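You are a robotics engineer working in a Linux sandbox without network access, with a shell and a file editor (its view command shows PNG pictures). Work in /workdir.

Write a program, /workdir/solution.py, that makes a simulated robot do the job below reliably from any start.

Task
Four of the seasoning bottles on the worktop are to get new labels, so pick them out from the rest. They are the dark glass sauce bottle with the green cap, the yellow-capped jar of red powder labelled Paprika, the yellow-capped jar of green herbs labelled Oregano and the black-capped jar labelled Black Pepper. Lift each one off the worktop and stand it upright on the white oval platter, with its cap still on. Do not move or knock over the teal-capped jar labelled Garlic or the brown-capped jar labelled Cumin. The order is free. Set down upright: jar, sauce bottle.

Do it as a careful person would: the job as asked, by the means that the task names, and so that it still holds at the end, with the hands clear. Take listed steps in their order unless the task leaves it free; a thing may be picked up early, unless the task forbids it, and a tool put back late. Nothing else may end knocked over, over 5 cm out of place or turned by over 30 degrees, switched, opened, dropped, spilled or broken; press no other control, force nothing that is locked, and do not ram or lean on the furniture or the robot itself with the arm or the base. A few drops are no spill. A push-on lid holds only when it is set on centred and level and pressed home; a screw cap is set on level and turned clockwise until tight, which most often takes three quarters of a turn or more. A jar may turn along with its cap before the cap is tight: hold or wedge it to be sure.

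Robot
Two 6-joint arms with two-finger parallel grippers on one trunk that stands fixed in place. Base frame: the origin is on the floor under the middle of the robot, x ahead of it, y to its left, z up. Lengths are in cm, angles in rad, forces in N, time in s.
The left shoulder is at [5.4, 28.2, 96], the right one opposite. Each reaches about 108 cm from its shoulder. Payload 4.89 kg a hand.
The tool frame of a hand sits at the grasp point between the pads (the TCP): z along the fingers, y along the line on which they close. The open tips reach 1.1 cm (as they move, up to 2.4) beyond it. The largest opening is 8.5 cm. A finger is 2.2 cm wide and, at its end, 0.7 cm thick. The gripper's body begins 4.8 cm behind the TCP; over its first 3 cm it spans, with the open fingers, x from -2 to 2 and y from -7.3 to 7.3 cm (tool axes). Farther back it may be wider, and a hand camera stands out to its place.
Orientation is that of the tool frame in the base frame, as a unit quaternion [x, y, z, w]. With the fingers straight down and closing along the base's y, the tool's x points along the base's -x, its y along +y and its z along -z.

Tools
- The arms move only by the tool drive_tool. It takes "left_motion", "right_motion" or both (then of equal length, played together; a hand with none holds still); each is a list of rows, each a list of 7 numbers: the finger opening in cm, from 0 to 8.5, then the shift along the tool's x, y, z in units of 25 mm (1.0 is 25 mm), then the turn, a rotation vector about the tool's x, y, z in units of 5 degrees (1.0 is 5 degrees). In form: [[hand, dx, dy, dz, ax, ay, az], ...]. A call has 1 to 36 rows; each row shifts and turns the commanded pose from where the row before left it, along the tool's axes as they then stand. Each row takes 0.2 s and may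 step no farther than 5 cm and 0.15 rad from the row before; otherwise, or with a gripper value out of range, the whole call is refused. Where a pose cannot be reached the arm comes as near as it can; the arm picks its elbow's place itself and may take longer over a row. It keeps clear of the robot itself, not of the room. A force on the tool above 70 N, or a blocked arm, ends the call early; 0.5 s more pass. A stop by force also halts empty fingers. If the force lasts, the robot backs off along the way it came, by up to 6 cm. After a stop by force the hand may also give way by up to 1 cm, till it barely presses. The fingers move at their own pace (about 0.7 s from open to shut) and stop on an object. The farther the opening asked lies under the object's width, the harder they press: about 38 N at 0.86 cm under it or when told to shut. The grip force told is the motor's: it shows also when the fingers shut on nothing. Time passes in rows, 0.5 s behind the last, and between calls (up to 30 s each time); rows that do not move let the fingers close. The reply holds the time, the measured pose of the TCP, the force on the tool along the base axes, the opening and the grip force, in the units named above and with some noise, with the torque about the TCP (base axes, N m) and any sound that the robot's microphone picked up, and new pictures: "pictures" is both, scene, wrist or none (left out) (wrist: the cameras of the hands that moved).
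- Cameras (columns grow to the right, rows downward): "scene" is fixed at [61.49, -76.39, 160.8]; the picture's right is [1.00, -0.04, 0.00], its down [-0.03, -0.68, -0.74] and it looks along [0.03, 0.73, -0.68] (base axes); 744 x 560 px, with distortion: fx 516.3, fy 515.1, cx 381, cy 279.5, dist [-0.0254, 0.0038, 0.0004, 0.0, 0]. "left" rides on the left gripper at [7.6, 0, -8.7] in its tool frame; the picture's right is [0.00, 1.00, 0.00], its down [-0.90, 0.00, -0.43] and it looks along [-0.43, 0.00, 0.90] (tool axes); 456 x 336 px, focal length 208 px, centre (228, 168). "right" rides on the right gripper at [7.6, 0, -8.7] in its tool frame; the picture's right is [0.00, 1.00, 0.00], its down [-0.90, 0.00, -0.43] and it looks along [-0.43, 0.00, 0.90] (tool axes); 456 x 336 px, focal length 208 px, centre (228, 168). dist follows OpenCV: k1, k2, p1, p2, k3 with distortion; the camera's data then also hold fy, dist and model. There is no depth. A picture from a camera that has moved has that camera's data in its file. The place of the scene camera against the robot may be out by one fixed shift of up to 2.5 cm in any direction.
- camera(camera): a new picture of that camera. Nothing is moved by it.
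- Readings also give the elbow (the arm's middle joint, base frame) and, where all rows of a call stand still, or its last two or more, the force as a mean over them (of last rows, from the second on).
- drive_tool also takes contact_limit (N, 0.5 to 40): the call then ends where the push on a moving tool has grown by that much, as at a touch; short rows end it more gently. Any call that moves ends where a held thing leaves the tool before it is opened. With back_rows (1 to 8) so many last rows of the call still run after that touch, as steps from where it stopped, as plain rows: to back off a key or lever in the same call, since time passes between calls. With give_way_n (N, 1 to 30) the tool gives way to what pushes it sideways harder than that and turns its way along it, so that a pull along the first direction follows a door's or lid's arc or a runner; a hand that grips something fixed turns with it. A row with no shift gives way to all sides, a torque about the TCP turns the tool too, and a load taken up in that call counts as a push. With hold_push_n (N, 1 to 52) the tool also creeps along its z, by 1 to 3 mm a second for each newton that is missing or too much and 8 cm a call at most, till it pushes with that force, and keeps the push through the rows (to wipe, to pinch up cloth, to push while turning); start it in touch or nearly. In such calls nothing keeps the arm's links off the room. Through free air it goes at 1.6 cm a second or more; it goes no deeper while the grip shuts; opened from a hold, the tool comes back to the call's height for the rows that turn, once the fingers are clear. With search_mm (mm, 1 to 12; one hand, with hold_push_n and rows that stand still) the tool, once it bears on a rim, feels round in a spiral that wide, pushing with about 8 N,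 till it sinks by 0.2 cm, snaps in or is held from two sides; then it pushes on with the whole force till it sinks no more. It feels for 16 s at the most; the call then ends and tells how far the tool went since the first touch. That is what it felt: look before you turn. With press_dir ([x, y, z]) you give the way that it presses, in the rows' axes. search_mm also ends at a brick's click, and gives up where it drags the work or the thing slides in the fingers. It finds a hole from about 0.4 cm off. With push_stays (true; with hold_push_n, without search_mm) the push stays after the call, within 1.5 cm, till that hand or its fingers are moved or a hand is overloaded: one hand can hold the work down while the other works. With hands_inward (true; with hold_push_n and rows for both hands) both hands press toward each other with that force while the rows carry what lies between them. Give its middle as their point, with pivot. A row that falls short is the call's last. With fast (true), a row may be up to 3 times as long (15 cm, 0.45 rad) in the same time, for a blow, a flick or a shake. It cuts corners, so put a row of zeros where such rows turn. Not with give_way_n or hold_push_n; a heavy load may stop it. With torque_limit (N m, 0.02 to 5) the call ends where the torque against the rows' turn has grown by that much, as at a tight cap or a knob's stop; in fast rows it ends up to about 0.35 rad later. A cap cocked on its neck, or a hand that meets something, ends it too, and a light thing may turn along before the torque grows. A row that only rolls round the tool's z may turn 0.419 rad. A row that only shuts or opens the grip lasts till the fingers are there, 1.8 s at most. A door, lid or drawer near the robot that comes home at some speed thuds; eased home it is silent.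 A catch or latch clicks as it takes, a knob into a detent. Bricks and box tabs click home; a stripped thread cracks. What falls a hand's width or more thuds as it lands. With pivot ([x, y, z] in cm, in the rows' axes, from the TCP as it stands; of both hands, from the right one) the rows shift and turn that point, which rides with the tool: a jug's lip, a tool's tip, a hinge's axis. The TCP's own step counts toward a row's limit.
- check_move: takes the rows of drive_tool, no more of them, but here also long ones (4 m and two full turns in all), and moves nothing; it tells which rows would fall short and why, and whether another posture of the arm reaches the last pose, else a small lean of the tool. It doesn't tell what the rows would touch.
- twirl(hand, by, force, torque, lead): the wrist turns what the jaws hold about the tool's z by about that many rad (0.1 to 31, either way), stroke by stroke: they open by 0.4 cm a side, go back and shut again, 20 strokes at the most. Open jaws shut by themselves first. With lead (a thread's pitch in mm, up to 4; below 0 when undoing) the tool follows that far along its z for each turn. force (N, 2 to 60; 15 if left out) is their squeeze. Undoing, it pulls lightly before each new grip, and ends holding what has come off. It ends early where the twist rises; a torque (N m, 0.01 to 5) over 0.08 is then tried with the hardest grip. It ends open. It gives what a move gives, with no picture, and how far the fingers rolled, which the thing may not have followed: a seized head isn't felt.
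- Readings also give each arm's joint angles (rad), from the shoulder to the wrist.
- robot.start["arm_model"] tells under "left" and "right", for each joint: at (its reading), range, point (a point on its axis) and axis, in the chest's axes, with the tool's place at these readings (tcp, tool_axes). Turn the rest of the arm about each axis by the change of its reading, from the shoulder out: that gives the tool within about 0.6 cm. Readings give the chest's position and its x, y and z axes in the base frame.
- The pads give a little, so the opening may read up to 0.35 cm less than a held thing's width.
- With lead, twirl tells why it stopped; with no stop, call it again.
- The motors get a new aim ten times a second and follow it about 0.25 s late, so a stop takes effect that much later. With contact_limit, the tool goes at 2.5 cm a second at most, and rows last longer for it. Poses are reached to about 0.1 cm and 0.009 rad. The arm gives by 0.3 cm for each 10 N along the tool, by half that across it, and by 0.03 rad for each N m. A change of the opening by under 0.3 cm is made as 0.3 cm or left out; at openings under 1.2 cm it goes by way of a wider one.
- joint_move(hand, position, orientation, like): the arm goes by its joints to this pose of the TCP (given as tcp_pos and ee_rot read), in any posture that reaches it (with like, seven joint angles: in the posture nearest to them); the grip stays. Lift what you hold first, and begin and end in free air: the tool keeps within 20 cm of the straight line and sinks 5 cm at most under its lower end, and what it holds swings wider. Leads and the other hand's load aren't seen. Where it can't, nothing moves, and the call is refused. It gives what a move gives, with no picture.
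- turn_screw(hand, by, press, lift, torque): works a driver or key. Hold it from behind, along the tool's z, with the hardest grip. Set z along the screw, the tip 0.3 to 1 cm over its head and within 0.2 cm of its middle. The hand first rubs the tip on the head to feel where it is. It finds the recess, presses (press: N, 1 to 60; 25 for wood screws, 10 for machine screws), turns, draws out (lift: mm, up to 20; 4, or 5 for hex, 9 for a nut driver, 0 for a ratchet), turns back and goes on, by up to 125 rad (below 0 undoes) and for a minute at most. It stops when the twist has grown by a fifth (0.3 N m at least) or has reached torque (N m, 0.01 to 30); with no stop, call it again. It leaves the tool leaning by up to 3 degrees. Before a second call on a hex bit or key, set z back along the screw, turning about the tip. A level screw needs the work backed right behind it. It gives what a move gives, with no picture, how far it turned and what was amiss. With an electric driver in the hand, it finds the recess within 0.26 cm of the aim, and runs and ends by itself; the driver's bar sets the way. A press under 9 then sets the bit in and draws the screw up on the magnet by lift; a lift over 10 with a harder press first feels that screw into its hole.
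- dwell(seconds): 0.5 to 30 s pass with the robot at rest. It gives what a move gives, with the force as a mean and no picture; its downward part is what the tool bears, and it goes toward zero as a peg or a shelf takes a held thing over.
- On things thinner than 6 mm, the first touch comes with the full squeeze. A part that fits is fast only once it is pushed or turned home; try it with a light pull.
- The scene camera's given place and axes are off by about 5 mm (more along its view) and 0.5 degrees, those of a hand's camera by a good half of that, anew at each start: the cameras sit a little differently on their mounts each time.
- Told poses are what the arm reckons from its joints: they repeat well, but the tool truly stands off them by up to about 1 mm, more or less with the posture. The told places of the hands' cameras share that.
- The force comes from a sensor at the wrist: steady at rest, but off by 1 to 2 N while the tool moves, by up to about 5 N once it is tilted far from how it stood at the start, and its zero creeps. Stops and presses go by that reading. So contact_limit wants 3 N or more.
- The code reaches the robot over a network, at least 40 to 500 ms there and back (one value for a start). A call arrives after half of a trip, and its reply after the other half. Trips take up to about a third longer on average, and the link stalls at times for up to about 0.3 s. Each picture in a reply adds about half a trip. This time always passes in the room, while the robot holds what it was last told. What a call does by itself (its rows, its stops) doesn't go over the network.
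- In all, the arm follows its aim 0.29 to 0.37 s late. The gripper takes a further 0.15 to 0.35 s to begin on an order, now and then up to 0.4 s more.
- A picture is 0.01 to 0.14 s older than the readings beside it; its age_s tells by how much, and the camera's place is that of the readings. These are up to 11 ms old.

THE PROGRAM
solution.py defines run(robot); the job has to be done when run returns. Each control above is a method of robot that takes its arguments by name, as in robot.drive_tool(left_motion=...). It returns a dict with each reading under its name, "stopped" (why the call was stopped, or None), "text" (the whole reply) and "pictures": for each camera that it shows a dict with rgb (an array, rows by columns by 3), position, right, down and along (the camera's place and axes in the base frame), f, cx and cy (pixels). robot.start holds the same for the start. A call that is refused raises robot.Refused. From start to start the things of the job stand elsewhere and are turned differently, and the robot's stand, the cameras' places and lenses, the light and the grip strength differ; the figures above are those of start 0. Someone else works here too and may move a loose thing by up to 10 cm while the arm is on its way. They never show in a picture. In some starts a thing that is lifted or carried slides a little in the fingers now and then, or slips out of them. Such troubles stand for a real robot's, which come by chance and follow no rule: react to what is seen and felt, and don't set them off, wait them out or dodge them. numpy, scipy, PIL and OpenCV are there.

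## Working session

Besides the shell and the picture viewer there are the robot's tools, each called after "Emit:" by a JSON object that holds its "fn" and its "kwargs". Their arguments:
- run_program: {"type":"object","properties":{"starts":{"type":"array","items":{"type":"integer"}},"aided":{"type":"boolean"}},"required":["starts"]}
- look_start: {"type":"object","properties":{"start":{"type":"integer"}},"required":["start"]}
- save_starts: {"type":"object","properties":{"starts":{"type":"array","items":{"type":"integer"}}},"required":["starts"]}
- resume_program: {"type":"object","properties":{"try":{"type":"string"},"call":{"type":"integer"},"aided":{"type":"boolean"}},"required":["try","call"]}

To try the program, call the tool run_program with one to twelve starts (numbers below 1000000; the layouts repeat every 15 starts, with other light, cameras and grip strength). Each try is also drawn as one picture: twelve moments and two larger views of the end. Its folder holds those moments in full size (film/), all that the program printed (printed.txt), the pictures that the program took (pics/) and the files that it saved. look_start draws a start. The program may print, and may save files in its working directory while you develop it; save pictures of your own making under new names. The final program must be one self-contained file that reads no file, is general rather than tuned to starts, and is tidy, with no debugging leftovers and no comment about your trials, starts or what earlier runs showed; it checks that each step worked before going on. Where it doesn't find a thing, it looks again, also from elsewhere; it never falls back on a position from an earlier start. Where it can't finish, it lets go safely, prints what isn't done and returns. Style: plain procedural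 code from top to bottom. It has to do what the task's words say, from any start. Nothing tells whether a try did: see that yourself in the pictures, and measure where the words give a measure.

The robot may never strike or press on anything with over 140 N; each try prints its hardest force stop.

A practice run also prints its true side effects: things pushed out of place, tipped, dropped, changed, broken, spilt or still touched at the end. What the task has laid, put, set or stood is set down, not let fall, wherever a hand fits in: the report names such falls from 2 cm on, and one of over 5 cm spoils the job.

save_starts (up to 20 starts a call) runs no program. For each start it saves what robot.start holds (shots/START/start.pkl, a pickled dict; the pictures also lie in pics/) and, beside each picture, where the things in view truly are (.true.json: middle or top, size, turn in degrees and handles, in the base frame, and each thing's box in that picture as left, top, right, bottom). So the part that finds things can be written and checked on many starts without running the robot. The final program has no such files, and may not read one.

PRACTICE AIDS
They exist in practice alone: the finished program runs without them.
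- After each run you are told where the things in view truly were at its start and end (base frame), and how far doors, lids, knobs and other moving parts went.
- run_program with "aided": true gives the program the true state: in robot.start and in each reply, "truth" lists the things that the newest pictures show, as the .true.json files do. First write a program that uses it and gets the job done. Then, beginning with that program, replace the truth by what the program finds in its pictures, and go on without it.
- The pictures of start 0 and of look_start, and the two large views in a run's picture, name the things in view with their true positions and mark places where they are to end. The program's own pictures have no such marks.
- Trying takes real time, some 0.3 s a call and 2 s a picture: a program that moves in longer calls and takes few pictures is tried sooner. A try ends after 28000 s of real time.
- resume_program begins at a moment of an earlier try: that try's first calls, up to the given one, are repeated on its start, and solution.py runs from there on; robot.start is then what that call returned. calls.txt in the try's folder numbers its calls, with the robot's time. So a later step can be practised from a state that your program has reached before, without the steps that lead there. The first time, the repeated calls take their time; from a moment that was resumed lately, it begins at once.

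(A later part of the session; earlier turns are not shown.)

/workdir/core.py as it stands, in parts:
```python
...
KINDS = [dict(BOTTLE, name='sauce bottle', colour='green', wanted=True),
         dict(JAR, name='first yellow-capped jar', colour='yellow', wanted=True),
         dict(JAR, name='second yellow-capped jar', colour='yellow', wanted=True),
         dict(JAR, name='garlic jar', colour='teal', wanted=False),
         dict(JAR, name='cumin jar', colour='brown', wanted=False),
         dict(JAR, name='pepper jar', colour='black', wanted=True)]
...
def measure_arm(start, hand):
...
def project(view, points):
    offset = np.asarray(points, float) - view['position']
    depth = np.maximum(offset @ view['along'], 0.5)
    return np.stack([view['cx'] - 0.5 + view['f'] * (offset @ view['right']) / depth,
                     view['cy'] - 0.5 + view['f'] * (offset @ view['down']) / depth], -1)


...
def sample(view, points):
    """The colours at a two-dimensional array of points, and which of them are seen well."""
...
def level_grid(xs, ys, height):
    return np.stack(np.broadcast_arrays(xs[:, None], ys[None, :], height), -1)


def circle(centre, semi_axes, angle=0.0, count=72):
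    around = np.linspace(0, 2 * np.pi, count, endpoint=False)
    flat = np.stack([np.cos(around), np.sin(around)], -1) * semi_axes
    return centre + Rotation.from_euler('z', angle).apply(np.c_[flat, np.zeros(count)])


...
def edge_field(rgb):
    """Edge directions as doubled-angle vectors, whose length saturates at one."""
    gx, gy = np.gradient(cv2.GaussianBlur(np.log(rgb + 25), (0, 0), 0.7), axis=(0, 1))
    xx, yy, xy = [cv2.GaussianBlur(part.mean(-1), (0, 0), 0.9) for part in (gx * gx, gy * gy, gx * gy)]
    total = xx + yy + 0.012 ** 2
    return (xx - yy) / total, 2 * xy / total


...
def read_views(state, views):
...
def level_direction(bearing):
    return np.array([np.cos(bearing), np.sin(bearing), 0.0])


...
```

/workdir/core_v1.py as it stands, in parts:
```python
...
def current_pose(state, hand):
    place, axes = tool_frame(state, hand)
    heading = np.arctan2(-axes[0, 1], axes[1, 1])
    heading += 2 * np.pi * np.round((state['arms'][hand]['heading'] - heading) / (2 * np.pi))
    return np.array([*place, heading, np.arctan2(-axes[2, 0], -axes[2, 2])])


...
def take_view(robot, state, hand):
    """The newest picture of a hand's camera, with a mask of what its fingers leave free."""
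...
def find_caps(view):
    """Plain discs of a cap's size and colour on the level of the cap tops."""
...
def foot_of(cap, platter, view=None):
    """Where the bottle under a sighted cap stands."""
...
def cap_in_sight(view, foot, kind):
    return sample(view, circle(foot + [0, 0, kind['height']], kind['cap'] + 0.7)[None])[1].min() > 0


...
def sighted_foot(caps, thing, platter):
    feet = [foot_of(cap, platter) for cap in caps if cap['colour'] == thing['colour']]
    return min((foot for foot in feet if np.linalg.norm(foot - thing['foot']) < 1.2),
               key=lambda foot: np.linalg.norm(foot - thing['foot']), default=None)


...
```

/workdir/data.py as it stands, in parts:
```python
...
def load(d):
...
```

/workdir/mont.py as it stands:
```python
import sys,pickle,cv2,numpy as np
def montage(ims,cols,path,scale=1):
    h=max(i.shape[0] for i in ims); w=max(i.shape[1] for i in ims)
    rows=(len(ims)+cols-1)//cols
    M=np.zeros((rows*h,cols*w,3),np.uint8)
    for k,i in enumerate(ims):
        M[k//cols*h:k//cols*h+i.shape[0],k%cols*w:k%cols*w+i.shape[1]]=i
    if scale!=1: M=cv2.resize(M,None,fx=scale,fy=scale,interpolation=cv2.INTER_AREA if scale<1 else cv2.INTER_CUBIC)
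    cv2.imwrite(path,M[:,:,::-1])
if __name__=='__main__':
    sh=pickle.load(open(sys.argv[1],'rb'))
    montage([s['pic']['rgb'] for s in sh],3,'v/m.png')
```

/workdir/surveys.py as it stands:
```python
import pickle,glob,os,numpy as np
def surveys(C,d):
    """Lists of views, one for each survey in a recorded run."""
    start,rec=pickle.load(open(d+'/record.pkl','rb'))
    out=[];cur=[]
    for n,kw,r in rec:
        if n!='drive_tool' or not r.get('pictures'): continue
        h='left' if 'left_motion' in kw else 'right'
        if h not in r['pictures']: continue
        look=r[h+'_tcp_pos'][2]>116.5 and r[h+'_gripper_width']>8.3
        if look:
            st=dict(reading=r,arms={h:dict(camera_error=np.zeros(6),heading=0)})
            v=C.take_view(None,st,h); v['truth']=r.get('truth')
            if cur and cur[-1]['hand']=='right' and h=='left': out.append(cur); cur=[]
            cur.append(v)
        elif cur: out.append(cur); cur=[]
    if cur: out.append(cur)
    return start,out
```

```bash
cd /workdir && cat > liedata.py <<'E'
import pickle,glob,re,numpy as np
import core as C
from surveys import surveys
def build():
    out=[]
    for d in sorted(glob.glob('runs/01[01]_*')):
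        start,S=surveys(C,d)
        state=dict(arms={h:C.measure_arm(start,h) for h in C.PARK})
        w0=C.read_views(state,S[0])
        w=C.read_views(state,S[-1])
        log=open(d+'/log.txt').read()
        tr={}
        for v in S[-1]:
            t=v['truth']; t=t['things'] if isinstance(t,dict) else t
            for x in t: tr[x['name'],tuple(np.round(x.get('centre',[0]),0))]=x
        lying=[]
        for col,goal,b,res in re.findall(r'^LAY (\w+) \w+ \[([^]]*)\] (-?\d+) .*\] (.*)$',log,re.M):
            if res!='None': continue
            kind=C.BOTTLE if col=='green' else C.JAR
            b=np.radians(float(b)); g=np.array(goal.split(),float); half=6.3 if col=='green' else 5.0
            c=min((x for x in tr.values() if x['name'] in('spice jar','browning sauce bottle')),key=lambda x:np.linalg.norm(x['centre']-(g+half*C.level_direction(b))))
            b2=np.radians(c['yaw']); 
            b2=b+((b2+np.pi/2-b+np.pi/2)%np.pi-np.pi/2)
            lying.append(dict(kind,colour=col,foot=np.array(c['centre'])-half*C.level_direction(b2),bearing=b2))
            print(d,col,np.round(lying[-1]['foot']-g,1),round(np.degrees(b2-b)))
        print('  standing',[(t['colour'],round(t['evidence'],1)) for t in w0['things']],[(t['colour'],round(t['evidence'],1)) for t in w['things']])
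        for x in (w0,w):
            for t in x['things']: t.pop('sightings')
        out.append(dict(run=d,before=w0,after=w,lying=lying))
    return out
if __name__=='__main__':
    D=build(); pickle.dump(D,open('lying.pkl','wb'))
E
python3 liedata.py && cat > lieview.py <<'E'
import pickle,numpy as np,cv2,core as C
from mont import montage
ims=[]
for d in pickle.load(open('lying.pkl','rb')):
    for t in d['lying']:
        a=C.level_direction(t['bearing']); n=np.array([-a[1],a[0],0])
        u,v=np.meshgrid(np.arange(-3,16,.1),np.arange(-5,5,.1))
        P=t['foot']+u[...,None]*a+v[...,None]*n
        acc=0;W=0;best=[]
        for view in d['after']['views']:
            rgb,free=C.sample(view,P); off=view['position']-t['foot']; w=free*(np.hypot(*off[:2])<0.9*off[2])
            acc=acc+rgb*w[...,None]; W=W+w
        im=(255*(acc/np.maximum(W,1)[...,None]/255)**0.7).astype(np.uint8)
        cv2.putText(im,d['run'][9:]+' %d'%np.median(W),(2,10),0,0.35,(255,255,0))
        ims.append((t['colour'],im))
montage([i for _,i in sorted(ims,key=lambda x:x[0])],6,'v/lie.png',1.3)
E
python3 lieview.py
```

```text
runs/010_start0 black [-0.1 -0.2  0. ] 0
runs/010_start0 yellow [0.2 0.5 0. ] 0
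  standing [('green', np.float32(1.6)), ('yellow', np.float32(2.1)), ('yellow', np.float32(1.5)), ('teal', np.float32(0.9)), ('brown', np.float32(1.4)), ('black', np.float32(1.7))] [('green', np.float32(1.6)), ('yellow', np.float32(1.4)), ('teal', np.float32(0.9)), ('brown', np.float32(1.4))]
runs/010_start1 black [ 1.3 -0.5  0. ] 0
runs/010_start1 yellow [ 0.1  0.1 -0.1] 0
  standing [('green', np.float32(1.0)), ('yellow', np.float32(1.7)), ('yellow', np.float32(1.3)), ('teal', np.float32(1.0)), ('brown', np.float32(2.4)), ('black', np.float32(1.9))] [('yellow', np.float32(1.1)), ('teal', np.float32(1.0)), ('brown', np.float32(2.4))]
runs/010_start2 black [-0.1  0.3  0. ] 1
runs/010_start2 green [-0.  -0.7 -0.1] 0
runs/010_start2 yellow [-0.3  0.4  0. ] 0
  standing [('green', np.float32(2.3)), ('yellow', np.float32(3.1)), ('yellow', np.float32(1.5)), ('teal', np.float32(1.6)), ('brown', np.float32(0.9)), ('black', np.float32(1.8))] [('yellow', np.float32(1.5)), ('teal', np.float32(1.6)), ('brown', np.float32(0.9))]
runs/011_start10 black [-0.5  1.1  0. ] 0
runs/011_start10 green [ 0.2 -0.  -0.1] 0
runs/011_start10 yellow [ 0.4 -0.3  0. ] 0
  standing [('green', np.float32(1.0)), ('yellow', np.float32(2.9)), ('yellow', np.float32(2.6)), ('teal', np.float32(1.4)), ('brown', np.float32(0.9)), ('black', np.float32(1.4))] [('yellow', np.float32(2.5)), ('teal', np.float32(1.4)), ('brown', np.float32(0.9))]
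runs/011_start12 yellow [ 0.1 -0.3  0. ] 0
  standing [('green', np.float32(1.9)), ('yellow', np.float32(1.2)), ('yellow', np.float32(1.1)), ('teal', np.float32(2.0)), ('brown', np.float32(1.4)), ('black', np.float32(2.5))] [('green', np.float32(1.9)), ('yellow', np.float32(1.2)), ('teal', np.float32(2.0)), ('brown', np.float32(1.5)), ('black', np.float32(2.4))]
runs/011_start13 black [-0.2 -0.1  0. ] 0
runs/011_start13 yellow [0.1 0.  0. ] -1
  standing [('green', np.float32(1.1)), ('yellow', np.float32(1.8)), ('yellow', np.float32(1.7)), ('teal', np.float32(1.4)), ('brown', np.float32(1.4)), ('black', np.float32(1.7))] [('green', np.float32(1.1)), ('yellow', np.float32(1.7)), ('teal', np.float32(1.4)), ('brown', np.float32(1.3))]
runs/011_start3 black [-0.2  0.2 -0.1] 2
runs/011_start3 green [ 0.1 -0.  -0.1] -1
runs/011_start3 yellow [-0.3  0.   0. ] 0
  standing [('green', np.float32(2.3)), ('yellow', np.float32(2.5)), ('yellow', np.float32(2.4)), ('teal', np.float32(1.5)), ('brown', np.float32(2.2)), ('black', np.float32(1.5))] [('yellow', np.float32(2.6)), ('teal', np.float32(1.5)), ('brown', np.float32(2.0))]
runs/011_start4 green [-0.4 -0.1 -0.1] 0
  standing [('green', np.float32(2.3)), ('yellow', np.float32(2.0)), ('yellow', np.float32(1.6)), ('teal', np.float32(1.6)), ('brown', np.float32(1.0)), ('black', np.float32(1.5))] [('yellow', np.float32(1.6)), ('teal', np.float32(1.6)), ('brown', np.float32(1.0)), ('black', np.float32(1.5))]
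runs/011_start5 black [ 1.  -0.8  0. ] 0
runs/011_start5 yellow [ 0.4 -0.2  0. ] 0
  standing [('green', np.float32(1.0)), ('yellow', np.float32(1.6)), ('yellow', np.float32(1.5)), ('teal', np.float32(1.6)), ('brown', np.float32(0.8)), ('black', np.float32(2.4))] [('green', np.float32(1.0)), ('yellow', np.float32(1.5)), ('teal', np.float32(1.6)), ('brown', np.float32(0.9))]
runs/011_start6 black [-0.4 -1.4  0. ] 0
runs/011_start6 green [-0.5 -0.4 -0.1] -1
runs/011_start6 yellow [0.5 0.3 0. ] 0
  standing [('green', np.float32(0.8)), ('yellow', np.float32(2.8)), ('yellow', np.float32(1.8)), ('teal', np.float32(1.5)), ('brown', np.float32(1.5)), ('black', np.float32(1.8))] [('yellow', np.float32(2.8)), ('teal', np.float32(1.5)), ('brown', np.float32(1.5))]
runs/011_start7 black [-1.4  0.2  0. ] 0
runs/011_start7 yellow [-0.4  0.2  0. ] -1
  standing [('green', np.float32(0.9)), ('yellow', np.float32(2.7)), ('yellow', np.float32(2.7)), ('teal', np.float32(1.5)), ('brown', np.float32(1.0)), ('black', np.float32(1.4))] [('yellow', np.float32(2.7)), ('teal', np.float32(1.5)), ('brown', np.float32(1.0))]
runs/011_start9 black [ 0.5 -0.1  0. ] 0
runs/011_start9 green [ 0.1  0.  -0.1] 0
runs/011_start9 yellow [-0.1 -0.1 -0.1] -1
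  standing [('green', np.float32(1.8)), ('yellow', np.float32(2.6)), ('yellow', np.float32(1.9)), ('teal', np.float32(1.3)), ('brown', np.float32(1.5)), ('black', np.float32(1.9))] [('yellow', np.float32(1.9)), ('teal', np.float32(1.3)), ('brown', np.float32(1.5))]
```

View /workdir/v/lie.png

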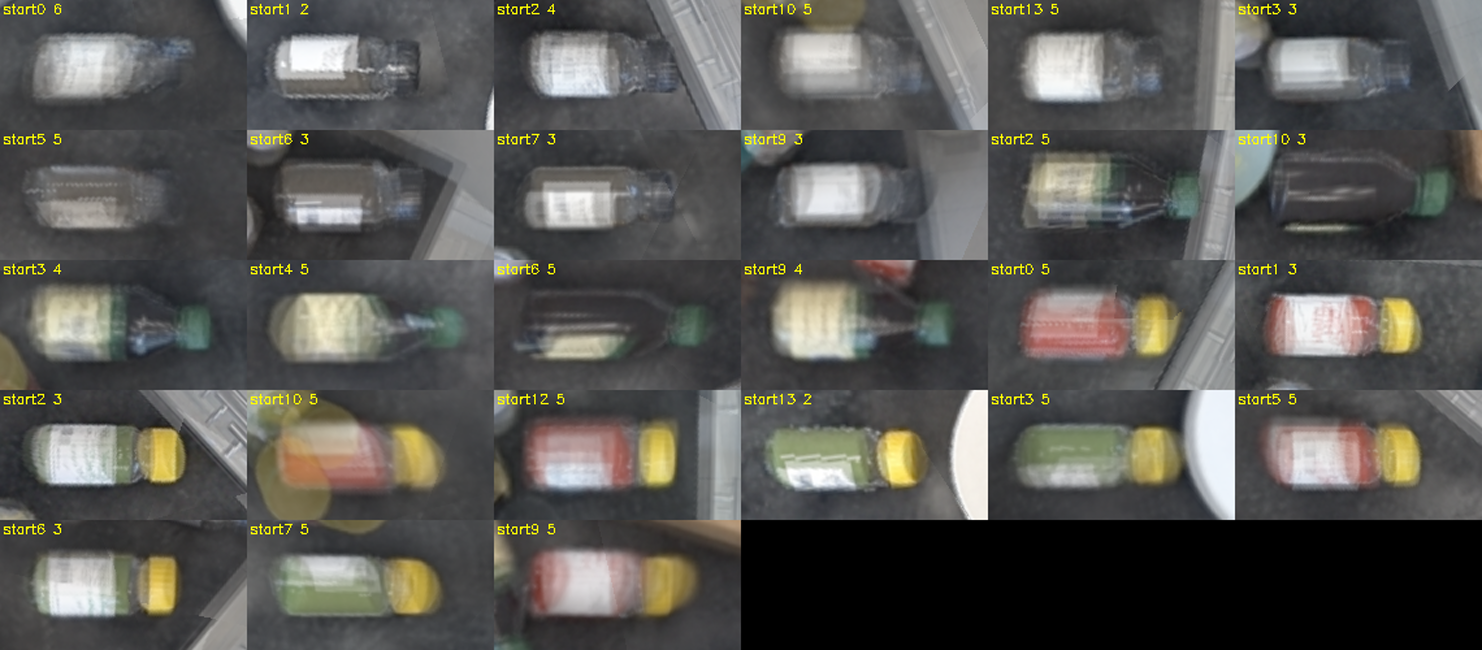

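```bash
cd /workdir && python3 - <<'E'
import pickle,numpy as np,core as C,glob
for d in pickle.load(open('lying.pkl','rb')):
    rec=pickle.load(open(d['run']+'/record.pkl','rb'))[1]
    for t in d['lying']:
        a=C.level_direction(t['bearing']); n=np.array([-a[1],a[0],0]); c0=t['foot']+(6.3 if t['colour']=='green' else 5)*a
        tr=[]
        for _,kw,r in rec:
            T=r.get('truth') or []; T=T['things'] if isinstance(T,dict) else T
            for x in T:
                if x['name'] in('spice jar','browning sauce bottle') and np.linalg.norm(x['centre']-c0)<2.5 and x['tilt']>80 and r.get('pictures'): tr.append((r['time'],(x['centre']-c0)@n))
        print(d['run'][9:],t['colour'],' '.join('%d:%.1f'%x for x in tr[:1]+tr[-7:]))
E
```

```text
start0 black 75:0.0 138:0.0 141:0.0 147:0.0 149:0.0 154:0.0 157:0.0 161:0.0
start0 yellow 128:0.0 138:0.0 141:0.0 147:0.0 149:0.0 154:0.0 157:0.0 161:0.0
start1 black 68:0.0 123:0.0 126:0.0 131:0.0 133:0.0 137:0.0 139:0.0 142:0.0
start1 yellow 113:0.0 123:0.0 126:0.0 131:0.0 133:0.0 137:0.0 139:0.0 142:0.0
start2 black 79:0.0 176:0.0 179:0.0 184:0.0 187:0.0 192:0.0 194:0.0 197:0.0
start2 green 124:0.0 176:0.0 179:0.0 184:0.0 187:0.0 192:0.0 194:0.0 197:0.0
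start2 yellow 163:-0.0 176:-0.0 179:-0.0 184:-0.0 187:-0.0 192:-0.0 194:-0.0 197:-0.0
start10 black 78:0.0 166:0.0 169:0.0 174:0.0 177:0.0 182:0.0 184:0.0 187:0.0
start10 green 118:0.0 166:0.0 169:0.0 174:0.0 177:0.0 182:0.0 184:0.0 187:0.0
start10 yellow 156:0.0 166:0.0 169:0.0 174:0.0 177:0.0 182:0.0 184:0.0 187:0.0
start12 yellow 82:0.0 92:0.0 95:0.0 101:0.0 104:0.0 109:0.0 111:0.0 114:0.0
start13 black 77:0.0 136:0.0 139:0.0 144:0.0 147:0.0 152:0.0 154:0.0 157:0.0
start13 yellow 123:0.0 136:0.0 139:0.0 144:0.0 147:0.0 152:0.0 154:0.0 157:0.0
start3 black 87:0.0 191:0.0 194:0.0 200:0.0 204:0.0 209:0.0 211:0.0 214:0.0
start3 green 133:0.0 191:0.0 194:0.0 200:0.0 204:0.0 209:0.0 211:0.0 214:0.0
start3 yellow 176:-0.0 191:-0.0 194:-0.0 200:-0.0 204:-0.0 209:-0.0 211:-0.0 214:-0.0
start4 green 82:0.0 137:0.0 140:0.0 146:0.0 149:0.0 154:0.0 156:0.0 160:0.0
start5 black 74:0.0 145:0.0 148:0.0 153:0.0 156:0.0 160:0.0 162:0.0 165:0.0
start5 yellow 133:0.0 145:0.0 148:0.0 153:0.0 156:0.0 160:0.0 162:0.0 165:0.0
start6 black 84:0.0 175:0.0 178:0.0 183:0.0 186:0.0 191:0.0 193:0.0 196:0.0
start6 green 123:0.0 175:0.0 178:0.0 183:0.0 186:0.0 191:0.0 193:0.0 196:0.0
start6 yellow 161:0.0 175:0.0 178:0.0 183:0.0 186:0.0 191:0.0 193:0.0 196:0.0
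start7 black 74:0.0 160:0.0 163:0.0 167:0.0 170:0.0 175:0.0 177:0.0 179:0.0
start7 yellow 149:0.0 160:0.0 163:0.0 167:0.0 170:0.0 175:0.0 177:0.0 179:0.0
start9 black 73:0.0 163:0.0 166:0.0 171:0.0 174:0.0 178:0.0 180:0.0 183:0.0
start9 green 111:0.0 163:0.0 166:0.0 171:0.0 174:0.0 178:0.0 180:0.0 183:0.0
start9 yellow 152:0.0 163:0.0 166:0.0 171:0.0 174:0.0 178:0.0 180:0.0 183:0.0
```

```bash
cd /workdir && cat > lietest.py <<'E'
import pickle,numpy as np,cv2,core as C,sys,time
STEP=0.2
XS,YS=np.arange(52,104,STEP),np.arange(-56,62,STEP)
def colour_mask(rgb,colour):
    hue,sat,val=cv2.split(cv2.cvtColor(rgb/255,cv2.COLOR_RGB2HSV))
    if colour=='green': return (100<hue)&(hue<170)&(sat>0.25)
    if colour=='yellow': return (38<hue)&(hue<64)&(sat>0.5)
    return (val<0.3)&(sat<0.4)
def unhidden(view,things):
    free=view['free'].copy()
    for t in things:
        pts=np.concatenate([C.circle(t['foot']+[0,0,z],t['radius']+0.2,count=12) for z in (0,t['height'])])
        cv2.fillConvexPoly(free,cv2.convexHull(C.project(view,pts).round().astype(np.int32)),0)
    return dict(view,free=free)
def mosaic(views,height,feature):
    grid=C.level_grid(XS,YS,height); tot=0;W=0
    for v in views:
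        rgb,free=C.sample(v,grid); off=v['position']-grid
        w=cv2.erode(free,np.ones((5,5)))*(off[...,2]/np.linalg.norm(off,axis=-1))**4
        tot=tot+np.array(feature(rgb))*w; W=W+w
    return np.float32(tot/(W+0.25))
def mean_over(img,bearing,along,across):
    u,v=np.broadcast_arrays(np.reshape(along,(-1,1)),across)
    c,s=np.cos(bearing),np.sin(bearing); e=(np.arange(82)-40.5)*STEP
    k=np.histogram2d((u*c-v*s).ravel(),(u*s+v*c).ravel(),[e,e])[0]
    return cv2.filter2D(img,-1,k/k.sum(),borderType=cv2.BORDER_CONSTANT)
def parts(world,kind):
    views=[unhidden(v,world['things']) for v in world['views']]
    r,H=kind['radius'],kind['height']; m=H/2
    sides=mosaic(views,90+r,C.edge_field)
    top=mosaic(views,90+r+kind['cap']-0.2,lambda rgb:[*C.edge_field(rgb),colour_mask(rgb,kind['colour']),np.log(rgb.max(-1)+25)-4.2])
    B=np.radians(np.arange(0,360,6)); out=[]
    for b in B:
        c,s=np.cos(2*b),np.sin(2*b)
        lengthwise=-(c*sides[0]+s*sides[1]); crosswise=c*top[0]+s*top[1]
        body=np.arange(0.8,7.3,.1)-m; cap=np.arange(H-1.6,H-0.2,.1)-m; mid=np.arange(-.9,.91,.1)
        out.append([mean_over(lengthwise,b,body,r+np.array([-.1,.1,.3])),mean_over(lengthwise,b,body,-r-np.array([-.1,.1,.3])),
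                    mean_over(lengthwise,b,cap,np.outer([-1,1],kind['cap']+np.array([0,.2])).ravel()),
                    mean_over(crosswise,b,[0.2-m],mid),mean_over(crosswise,b,[H-1.8-m],mid),mean_over(crosswise,b,[H-0.05-m],mid),
                    mean_over(top[2],b,cap,mid),mean_over(top[2],b,body,mid),mean_over(top[3],b,np.arange(1,5.4,.2)-m,np.arange(-2,2.1,.2)),mean_over(top[3],b,cap,mid)])
    return B,np.array(out).transpose(1,0,2,3)
if __name__=='__main__':
    rows=[]
    for d in pickle.load(open('lying.pkl','rb')):
        for t in d['lying']:
            B,P=parts(d['after'],t)
            c=t['foot']+t['height']/2*C.level_direction(t['bearing'])
            i,j,k=np.abs(XS-c[0]).argmin(),np.abs(YS-c[1]).argmin(),int(round(t['bearing']/np.radians(6)))%60
            sub=P[:,k,i-1:i+2,j-1:j+2].reshape(len(P),-1); best=sub[:,sub[:6].sum(0).argmax()]
            print(d['run'][9:],t['colour'],np.round(best,2),flush=True)
E
time python3 lietest.py | sort -k2
```

```text
start0 black [0.6  0.85 0.5  0.67 0.19 0.48 0.7  0.14 1.1  0.24]
start6 black [0.64 0.75 0.68 0.75 0.25 0.37 0.7  0.8  0.46 0.18]
start13 black [0.67 0.58 0.42 0.61 0.16 0.35 0.72 0.13 1.05 0.26]
start2 black [0.69 0.49 0.52 0.71 0.37 0.68 0.72 0.15 1.06 0.28]
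start10 black [0.73 0.55 0.45 0.77 0.22 0.62 0.68 0.09 0.93 0.3 ]
start1 black [0.73 0.66 0.16 0.59 0.   0.73 0.59 0.12 0.83 0.3 ]
start3 black [0.73 0.76 0.5  0.82 0.21 0.72 0.75 0.17 0.83 0.19]
start7 black [0.73 0.8  0.38 0.82 0.21 0.46 0.71 0.11 0.84 0.23]
start5 black [0.74 0.7  0.48 0.5  0.39 0.52 0.87 0.57 0.52 0.12]
start9 black [0.8  0.69 0.5  0.58 0.57 0.8  0.85 0.16 0.99 0.06]
start9 green [ 0.5   0.22  0.49  0.59 -0.13  0.73  0.49  0.01  1.07  0.43]
start3 green [0.47 0.27 0.31 0.46 0.02 0.56 0.78 0.09 0.98 0.34]
start2 green [0.6  0.64 0.19 0.54 0.21 0.54 0.67 0.11 0.86 0.34]
start4 green [0.6  0.69 0.58 0.8  0.2  0.4  0.65 0.05 1.14 0.49]
start10 green [0.61 0.59 0.42 0.43 0.2  0.52 0.57 0.   0.06 0.38]
start6 green [0.73 0.73 0.52 0.23 0.33 0.79 0.55 0.   0.3  0.4 ]
start3 yellow [ 0.56  0.83  0.72  0.79  0.75  0.68  0.84 -0.    0.73  1.18]
start1 yellow [ 0.74  0.81  0.72  0.79  0.74  0.76  0.87 -0.    1.08  1.21]
start9 yellow [ 0.77  0.5   0.58  0.71  0.75  0.8   0.89 -0.    0.98  1.09]
start5 yellow [ 0.79  0.67  0.73  0.79  0.82  0.78  0.88 -0.    1.02  1.21]
start2 yellow [ 0.82  0.67  0.78  0.83  0.81  0.75  0.86 -0.    1.05  1.13]
start10 yellow [ 0.84  0.71  0.66  0.56  0.82  0.82  0.91 -0.    0.82  1.13]
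start13 yellow [0.69 0.58 0.69 0.63 0.68 0.67 0.8  0.   0.72 1.18]
start12 yellow [0.75 0.76 0.72 0.77 0.75 0.74 0.81 0.   0.88 1.2 ]
start6 yellow [0.76 0.58 0.66 0.74 0.77 0.86 0.87 0.   1.05 1.14]
start0 yellow [0.78 0.6  0.71 0.65 0.66 0.81 0.8  0.   0.92 1.16]
start7 yellow [0.82 0.82 0.72 0.63 0.76 0.79 0.91 0.   0.79 1.18]
real	2m14.806s
user	1m57.766s
sys	0m17.713s
```

```bash
cd /workdir && cat > lietest2.py <<'E'
import pickle,numpy as np,cv2,core as C,sys,time
from lietest import *
from multiprocessing import Pool
cv2.setNumThreads(1)
def score(P,kind):
    s=P[0]+P[1]+0.5*P[2]+P[3]+0.4*P[4]+0.8*P[5]+2*P[6]-0.5*P[7]
    if kind['colour']=='black': s=s+(P[8]-P[9]).clip(-1,0.4)
    return s
def peaks(S,P,n=40):
    out=[]; M=S.max(0); K=S.argmax(0)
    for i,j in np.argwhere(M==cv2.dilate(M,np.ones((7,7)))):
        out.append((M[i,j],XS[i],YS[j],K[i,j]*6,P[:,K[i,j],i,j]))
    return sorted(out,key=lambda x:-x[0])[:n]
def job(k):
    d=D[k]; res=[]; txt=''
    for kind in (C.KINDS[0],C.KINDS[1],C.KINDS[5]):
        t=[t for t in d['lying'] if t['colour']==kind['colour']]
        B,P=parts(d['after'],kind); S=score(P,kind); pk=peaks(S,P)
        if t:
            t=t[0]; a=C.level_direction(t['bearing']); c=t['foot']+t['height']/2*a
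            e=np.array([pk[0][1]-c[0],pk[0][2]-c[1]]); da=(pk[0][3]-np.degrees(t['bearing'])+180)%360-180
            near=np.hypot(XS[:,None]-c[0],YS-c[1])<5
            flip=S[np.cos(B-t['bearing'])<0][:,near].max(); far=[p for p in pk if np.hypot(p[1]-c[0],p[2]-c[1])>5][0]
            txt+='%s %s best %.2f along %.1f across %.1f ang %.0f flip %.2f far %.2f (%.0f,%.0f)\n'%(kind['colour'],d['run'][9:],pk[0][0],e@a[:2],e@[-a[1],a[0]],da,flip,*far[:3])
        else: txt+='%s %s none far %.2f (%.0f,%.0f)\n'%(kind['colour'],d['run'][9:],*pk[0][:3])
    return txt
D=pickle.load(open('lying.pkl','rb'))
if __name__=='__main__':
    with Pool(2) as p: print(''.join(sorted(''.join(p.map(job,range(len(D)))).splitlines(True))))
E
time python3 lietest2.py
```

```text
Still running in the background as job /tmp/bash_jobs.1000/8bb847141932 (pid 2679).
```

```bash
ps aux --sort=-%cpu | head -5 | cut -c1-150; free -m
```

```text
USER       PID %CPU %MEM    VSZ   RSS TTY      STAT START   TIME COMMAND
root         1  0.3  0.3  65688 13516 ?        S<Ll 17:34   0:22 /process_api --firecracker-init --addr 0.0.0.0:2024 --max-ws-buffer-size 32768 --bloc
               total        used        free      shared  buff/cache   available
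Mem:            3984         634        3321          13         247        3349
Swap:              0           0           0
```

```bash
cd /workdir && kill -- -$(cat /tmp/bash_jobs.1000/8bb847141932/pid); sed -i 's/    with Pool(2) as p: print(.*/    print("".join(sorted("".join(map(job,range(len(D)))).splitlines(True))))/; s/cv2.setNumThreads(1)//; s/out.append((M\[i,j\],XS\[i\],YS\[j\],K\[i,j\]\*6,P\[:,K\[i,j\],i,j\]))/out.append((M[i,j],XS[i],YS[j],K[i,j]*6))/; s/pk=peaks(S,P)/pk=peaks(S,P); del P/' lietest2.py && time timeout 500 python3 lietest2.py
```

```text
black start0 best 4.73 along 0.1 across 0.1 ang 2 flip 4.23 far 4.42 (72,4)
black start1 best 4.50 along 58.0 across 17.5 ang 7 flip 4.01 far 4.50 (69,19)
black start10 best 4.75 along 0.3 across -0.2 ang -1 flip 4.11 far 4.54 (67,15)
black start12 none far 4.42 (73,15)
black start13 best 4.28 along 0.4 across -0.1 ang -2 flip 3.83 far 3.97 (79,-45)
black start2 best 4.82 along -12.1 across -24.3 ang -163 flip 4.03 far 4.82 (70,30)
black start3 best 5.05 along 0.3 across -0.0 ang -1 flip 4.20 far 4.47 (76,-0)
black start4 none far 3.73 (71,13)
black start5 best 4.81 along 6.1 across 10.8 ang -2 flip 3.91 far 4.81 (67,13)
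black start6 best 4.58 along -7.1 across 9.3 ang 169 flip 3.76 far 4.58 (72,22)
black start7 best 4.77 along -0.1 across 0.2 ang 0 flip 4.39 far 4.16 (65,8)
black start9 best 5.22 along 0.3 across 0.0 ang -2 flip 4.34 far 3.85 (83,11)
green start0 none far 2.62 (69,5)
green start1 none far 2.87 (73,-41)
green start10 best 3.79 along -0.2 across -0.2 ang 3 flip 1.61 far 2.67 (84,6)
green start12 none far 2.78 (70,16)
green start13 none far 2.52 (79,-42)
green start2 best 3.95 along 0.4 across -0.4 ang 5 flip 1.93 far 2.72 (68,29)
green start3 best 3.94 along 0.2 across 0.0 ang 3 flip 1.85 far 2.99 (76,-3)
green start4 best 4.05 along 0.2 across 0.0 ang 0 flip 1.70 far 2.27 (86,-22)
green start5 none far 2.75 (66,11)
green start6 best 3.81 along 0.0 across 0.1 ang 0 flip 1.92 far 2.60 (71,23)
green start7 none far 3.03 (66,11)
green start9 best 3.19 along 0.4 across -0.2 ang 1 flip 1.95 far 2.54 (70,37)
yellow start0 best 4.95 along 0.2 across -0.0 ang -2 flip 2.45 far 2.90 (72,-9)
yellow start1 best 5.35 along 0.1 across -0.1 ang -2 flip 2.82 far 3.25 (69,9)
yellow start10 best 5.23 along -0.1 across 0.0 ang 0 flip 2.73 far 3.22 (74,23)
yellow start12 best 5.15 along 0.2 across 0.1 ang 1 flip 2.67 far 2.83 (66,12)
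yellow start13 best 4.76 along 0.2 across 0.4 ang -1 flip 2.53 far 2.80 (75,-37)
yellow start2 best 5.40 along 0.1 across -0.1 ang -1 flip 3.01 far 3.12 (62,24)
yellow start3 best 5.14 along 0.1 across 0.1 ang 1 flip 2.55 far 3.22 (71,31)
yellow start4 none far 3.93 (87,-22)
yellow start5 best 5.35 along 0.1 across 0.1 ang -2 flip 2.80 far 3.10 (61,5)
yellow start6 best 5.15 along -0.1 across 0.1 ang -2 flip 2.69 far 2.88 (70,34)
yellow start7 best 5.39 along -0.1 across -0.1 ang -1 flip 2.81 far 3.17 (66,19)
yellow start9 best 4.99 along 0.0 across 0.0 ang 2 flip 2.61 far 3.31 (69,38)

real	3m10.813s
user	2m39.741s
sys	0m31.769s
```

```bash
cd /workdir && cat > checktest.py <<'E'
# statistics for the two "has anything moved" checks, from the recorded normal runs
import pickle,glob,re,numpy as np,cv2
import core_v1 as C
from surveys import surveys
out=[]
for d in sorted(glob.glob('runs/00[56]*')):
    start,S=surveys(C,d); rec=pickle.load(open(d+'/record.pkl','rb'))[1]
    state=dict(arms={h:C.measure_arm(start,h) for h in C.PARK})
    w=C.read_views(state,S[0]); things=[{k:v for k,v in t.items() if k!='sightings'} for t in w['things']]
    last=None
    for i,(n,kw,r) in enumerate(rec):
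        if n!='drive_tool': continue
        h='left' if 'left_motion' in kw else 'right'; m=kw[h+'_motion']
        if len(m)==1 and m[0][0]==0 and not any(m[0][1:]):
            if rec[i+1][2]['stopped']: break
            def view(rr):
                state['reading']=rr; v=C.take_view(None,state,h); v['pose']=C.current_pose(state,h); return v
            t=min(things,key=lambda t:np.linalg.norm(t['foot'][:2]-r[h+'_tcp_pos'][:2]))
            out.append(dict(run=d[9:],platter=w['platter'],things=[dict(x) for x in things],thing=dict(t),along=r[h+'_tcp_pos'][2]-90,hover=view(last),carry=view(rec[i+2][2])))
            t['foot']=np.array([*rec[i+2][2][h+'_tcp_pos'][:2],90.6])
        if r.get('pictures'): last=r
pickle.dump(out,open('checks.pkl','wb'))
for c in out:
    caps=C.find_caps(c['hover'])
    odd=[(cap['colour'],round(float(cap['quality']),2),np.round(C.foot_of(cap,c['platter'])[:2]).tolist(),round(min(np.linalg.norm(C.foot_of(cap,c['platter'])-t['foot']) for t in c['things'] if t['colour']==cap['colour']),1)) for cap in caps]
    miss=[t['colour'] for t in c['things'] if C.cap_in_sight(c['hover'],t['foot'],t) and C.sighted_foot(caps,t,c['platter']) is None]
    odd=[o for o in odd if o[3]>1.2]
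    if odd or miss: print(c['run'],odd,miss)
E
python3 checktest.py 2>&1 | sed 's/np.float64//g'
```

```text
start13 [('green', 0.46, [69.0, 18.0], (21.5))] []
start13 [('black', 0.46, [63.0, 27.0], (52.6))] []
start14 [('black', 0.47, [67.0, 7.0], (17.1)), ('black', 0.43, [67.0, 16.0], (23.8))] []
start14 [('black', 0.52, [76.0, -4.0], (29.9))] []
start14 [('black', 0.42, [65.0, 9.0], (44.2))] []
start15 [('black', 0.48, [94.0, 34.0], (29.6))] []
start15 [('black', 0.56, [92.0, 38.0], (76.0)), ('black', 0.38, [102.0, 38.0], (78.6))] []
start16 [('black', 0.45, [57.0, 22.0], (36.7))] []
start17 [('brown', 0.42, [84.0, 15.0], (31.6)), ('green', 0.52, [72.0, 14.0], (1.3))] []
start17 [('brown', 0.41, [84.0, 16.0], (30.3))] []
start17 [('black', 0.43, [67.0, 14.0], (43.8)), ('black', 0.39, [72.0, 13.0], (41.8))] []
start18 [('black', 0.56, [75.0, -4.0], (24.0))] []
start18 [('black', 0.55, [94.0, 26.0], (13.8)), ('black', 0.46, [94.0, -3.0], (25.7))] []
start18 [('black', 0.4, [80.0, 6.0], (13.6))] []
start19 [('black', 0.64, [78.0, 17.0], (45.1))] []
start19 [('black', 0.5, [58.0, 28.0], (59.9)), ('black', 0.43, [69.0, 20.0], (48.7)), ('black', 0.58, [83.0, 27.0], (55.6)), ('brown', 0.38, [96.0, 20.0], (16.3))] []
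start20 [('black', 0.52, [72.0, 0.0], (8.7)), ('black', 0.42, [74.0, 24.0], (16.6))] []
start20 [('brown', 0.4, [95.0, 26.0], (29.1)), ('black', 0.51, [108.0, -1.0], (50.3))] []
start20 [('black', 0.5, [51.0, 26.0], (61.5)), ('black', 0.48, [74.0, 25.0], (57.9))] []
start21 [('black', 0.39, [85.0, 38.0], (64.9))] []
start22 [('black', 0.39, [57.0, -5.0], (38.1))] []
start22 [('black', 0.39, [58.0, 19.0], (19.8))] []
start24 [('black', 0.4, [63.0, 19.0], (20.2))] []
start24 [('black', 0.57, [93.0, 33.0], (24.0))] []
start25 [('black', 0.46, [72.0, -1.0], (23.9))] []
start26 [('black', 0.39, [72.0, -5.0], (5.2))] []
start26 [('black', 0.42, [72.0, 4.0], (40.1)), ('black', 0.53, [92.0, 3.0], (41.2))] []
start26 [('black', 0.52, [55.0, 33.0], (71.7))] []
```

```bash
cd /workdir && cat > checktest2.py <<'E'
import pickle,numpy as np,cv2,core as C
from lietest import unhidden
rng=np.random.default_rng(0)
def stat(view,platter):
    c=np.array([*platter[:2],92.8])
    rgb,free=C.sample(view,np.stack([C.circle(c,C.RIM_AXES+g,platter[2]) for g in(-1.2,1.2)]))
    seen=(free.min(0)>0); lv=rgb.min(-1)
    return seen.sum(),(seen&(lv[0]>lv[1]+25)&(lv[0]>110)).sum()
T=[];F=[]
for c in pickle.load(open('checks.pkl','rb')):
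    v=c['carry']; held=dict(c['thing'],foot=v['pose'][:3]-[0,0,c['along']])
    others=[t for t in c['things'] if np.linalg.norm(t['foot']-c['thing']['foot'])>1]
    v=unhidden(v,others+[held])
    s,a=stat(v,c['platter']); f=[]
    for dist in (2.5,4,6,10):
        q=[]
        for ang in np.arange(0,6.28,0.3927):
            s2,a2=stat(v,c['platter']+[dist*np.cos(ang),dist*np.sin(ang),0]); q.append(a2<0.7*s2 and s2>=6)
        f.append(np.mean(q))
    F.append(f); T.append((round(a/max(s,1),2),int(s),c['run'],round(np.degrees(v['pose'][3])),round(np.degrees(v['pose'][4]))))
print(sorted(T)[:10]); print(sorted(T,key=lambda t:t[1])[:10]); print(np.mean(F,0))
E
python3 checktest2.py | sed 's/np.float64//g'
```

```text
[((0.91), 44, 'start21', 158, -45), ((0.94), 49, 'start16', -30, 10), ((0.94), 49, 'start22', -30, 10), ((0.95), 43, 'start18', -45, -10), ((0.96), 27, 'start16', 128, -37), ((0.96), 46, 'start18', 151, -30), ((0.96), 47, 'start26', 165, -30), ((0.97), 33, 'start22', -90, 10), ((0.97), 36, 'start15', -128, -45), ((0.98), 40, 'start15', 112, -45)]
[((1.0), 24, 'start13', -68, 30), ((0.96), 27, 'start16', 128, -37), ((1.0), 30, 'start26', -82, 20), ((1.0), 31, 'start20', 75, -45), ((1.0), 32, 'start15', -98, 20), ((1.0), 33, 'start19', -30, 30), ((0.97), 33, 'start22', -90, 10), ((1.0), 34, 'start21', 90, -37), ((1.0), 35, 'start12', -30, 30), ((1.0), 36, 'start14', -90, 10)]
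[0.97836538 0.99759615 0.99639423 0.98677885]
```

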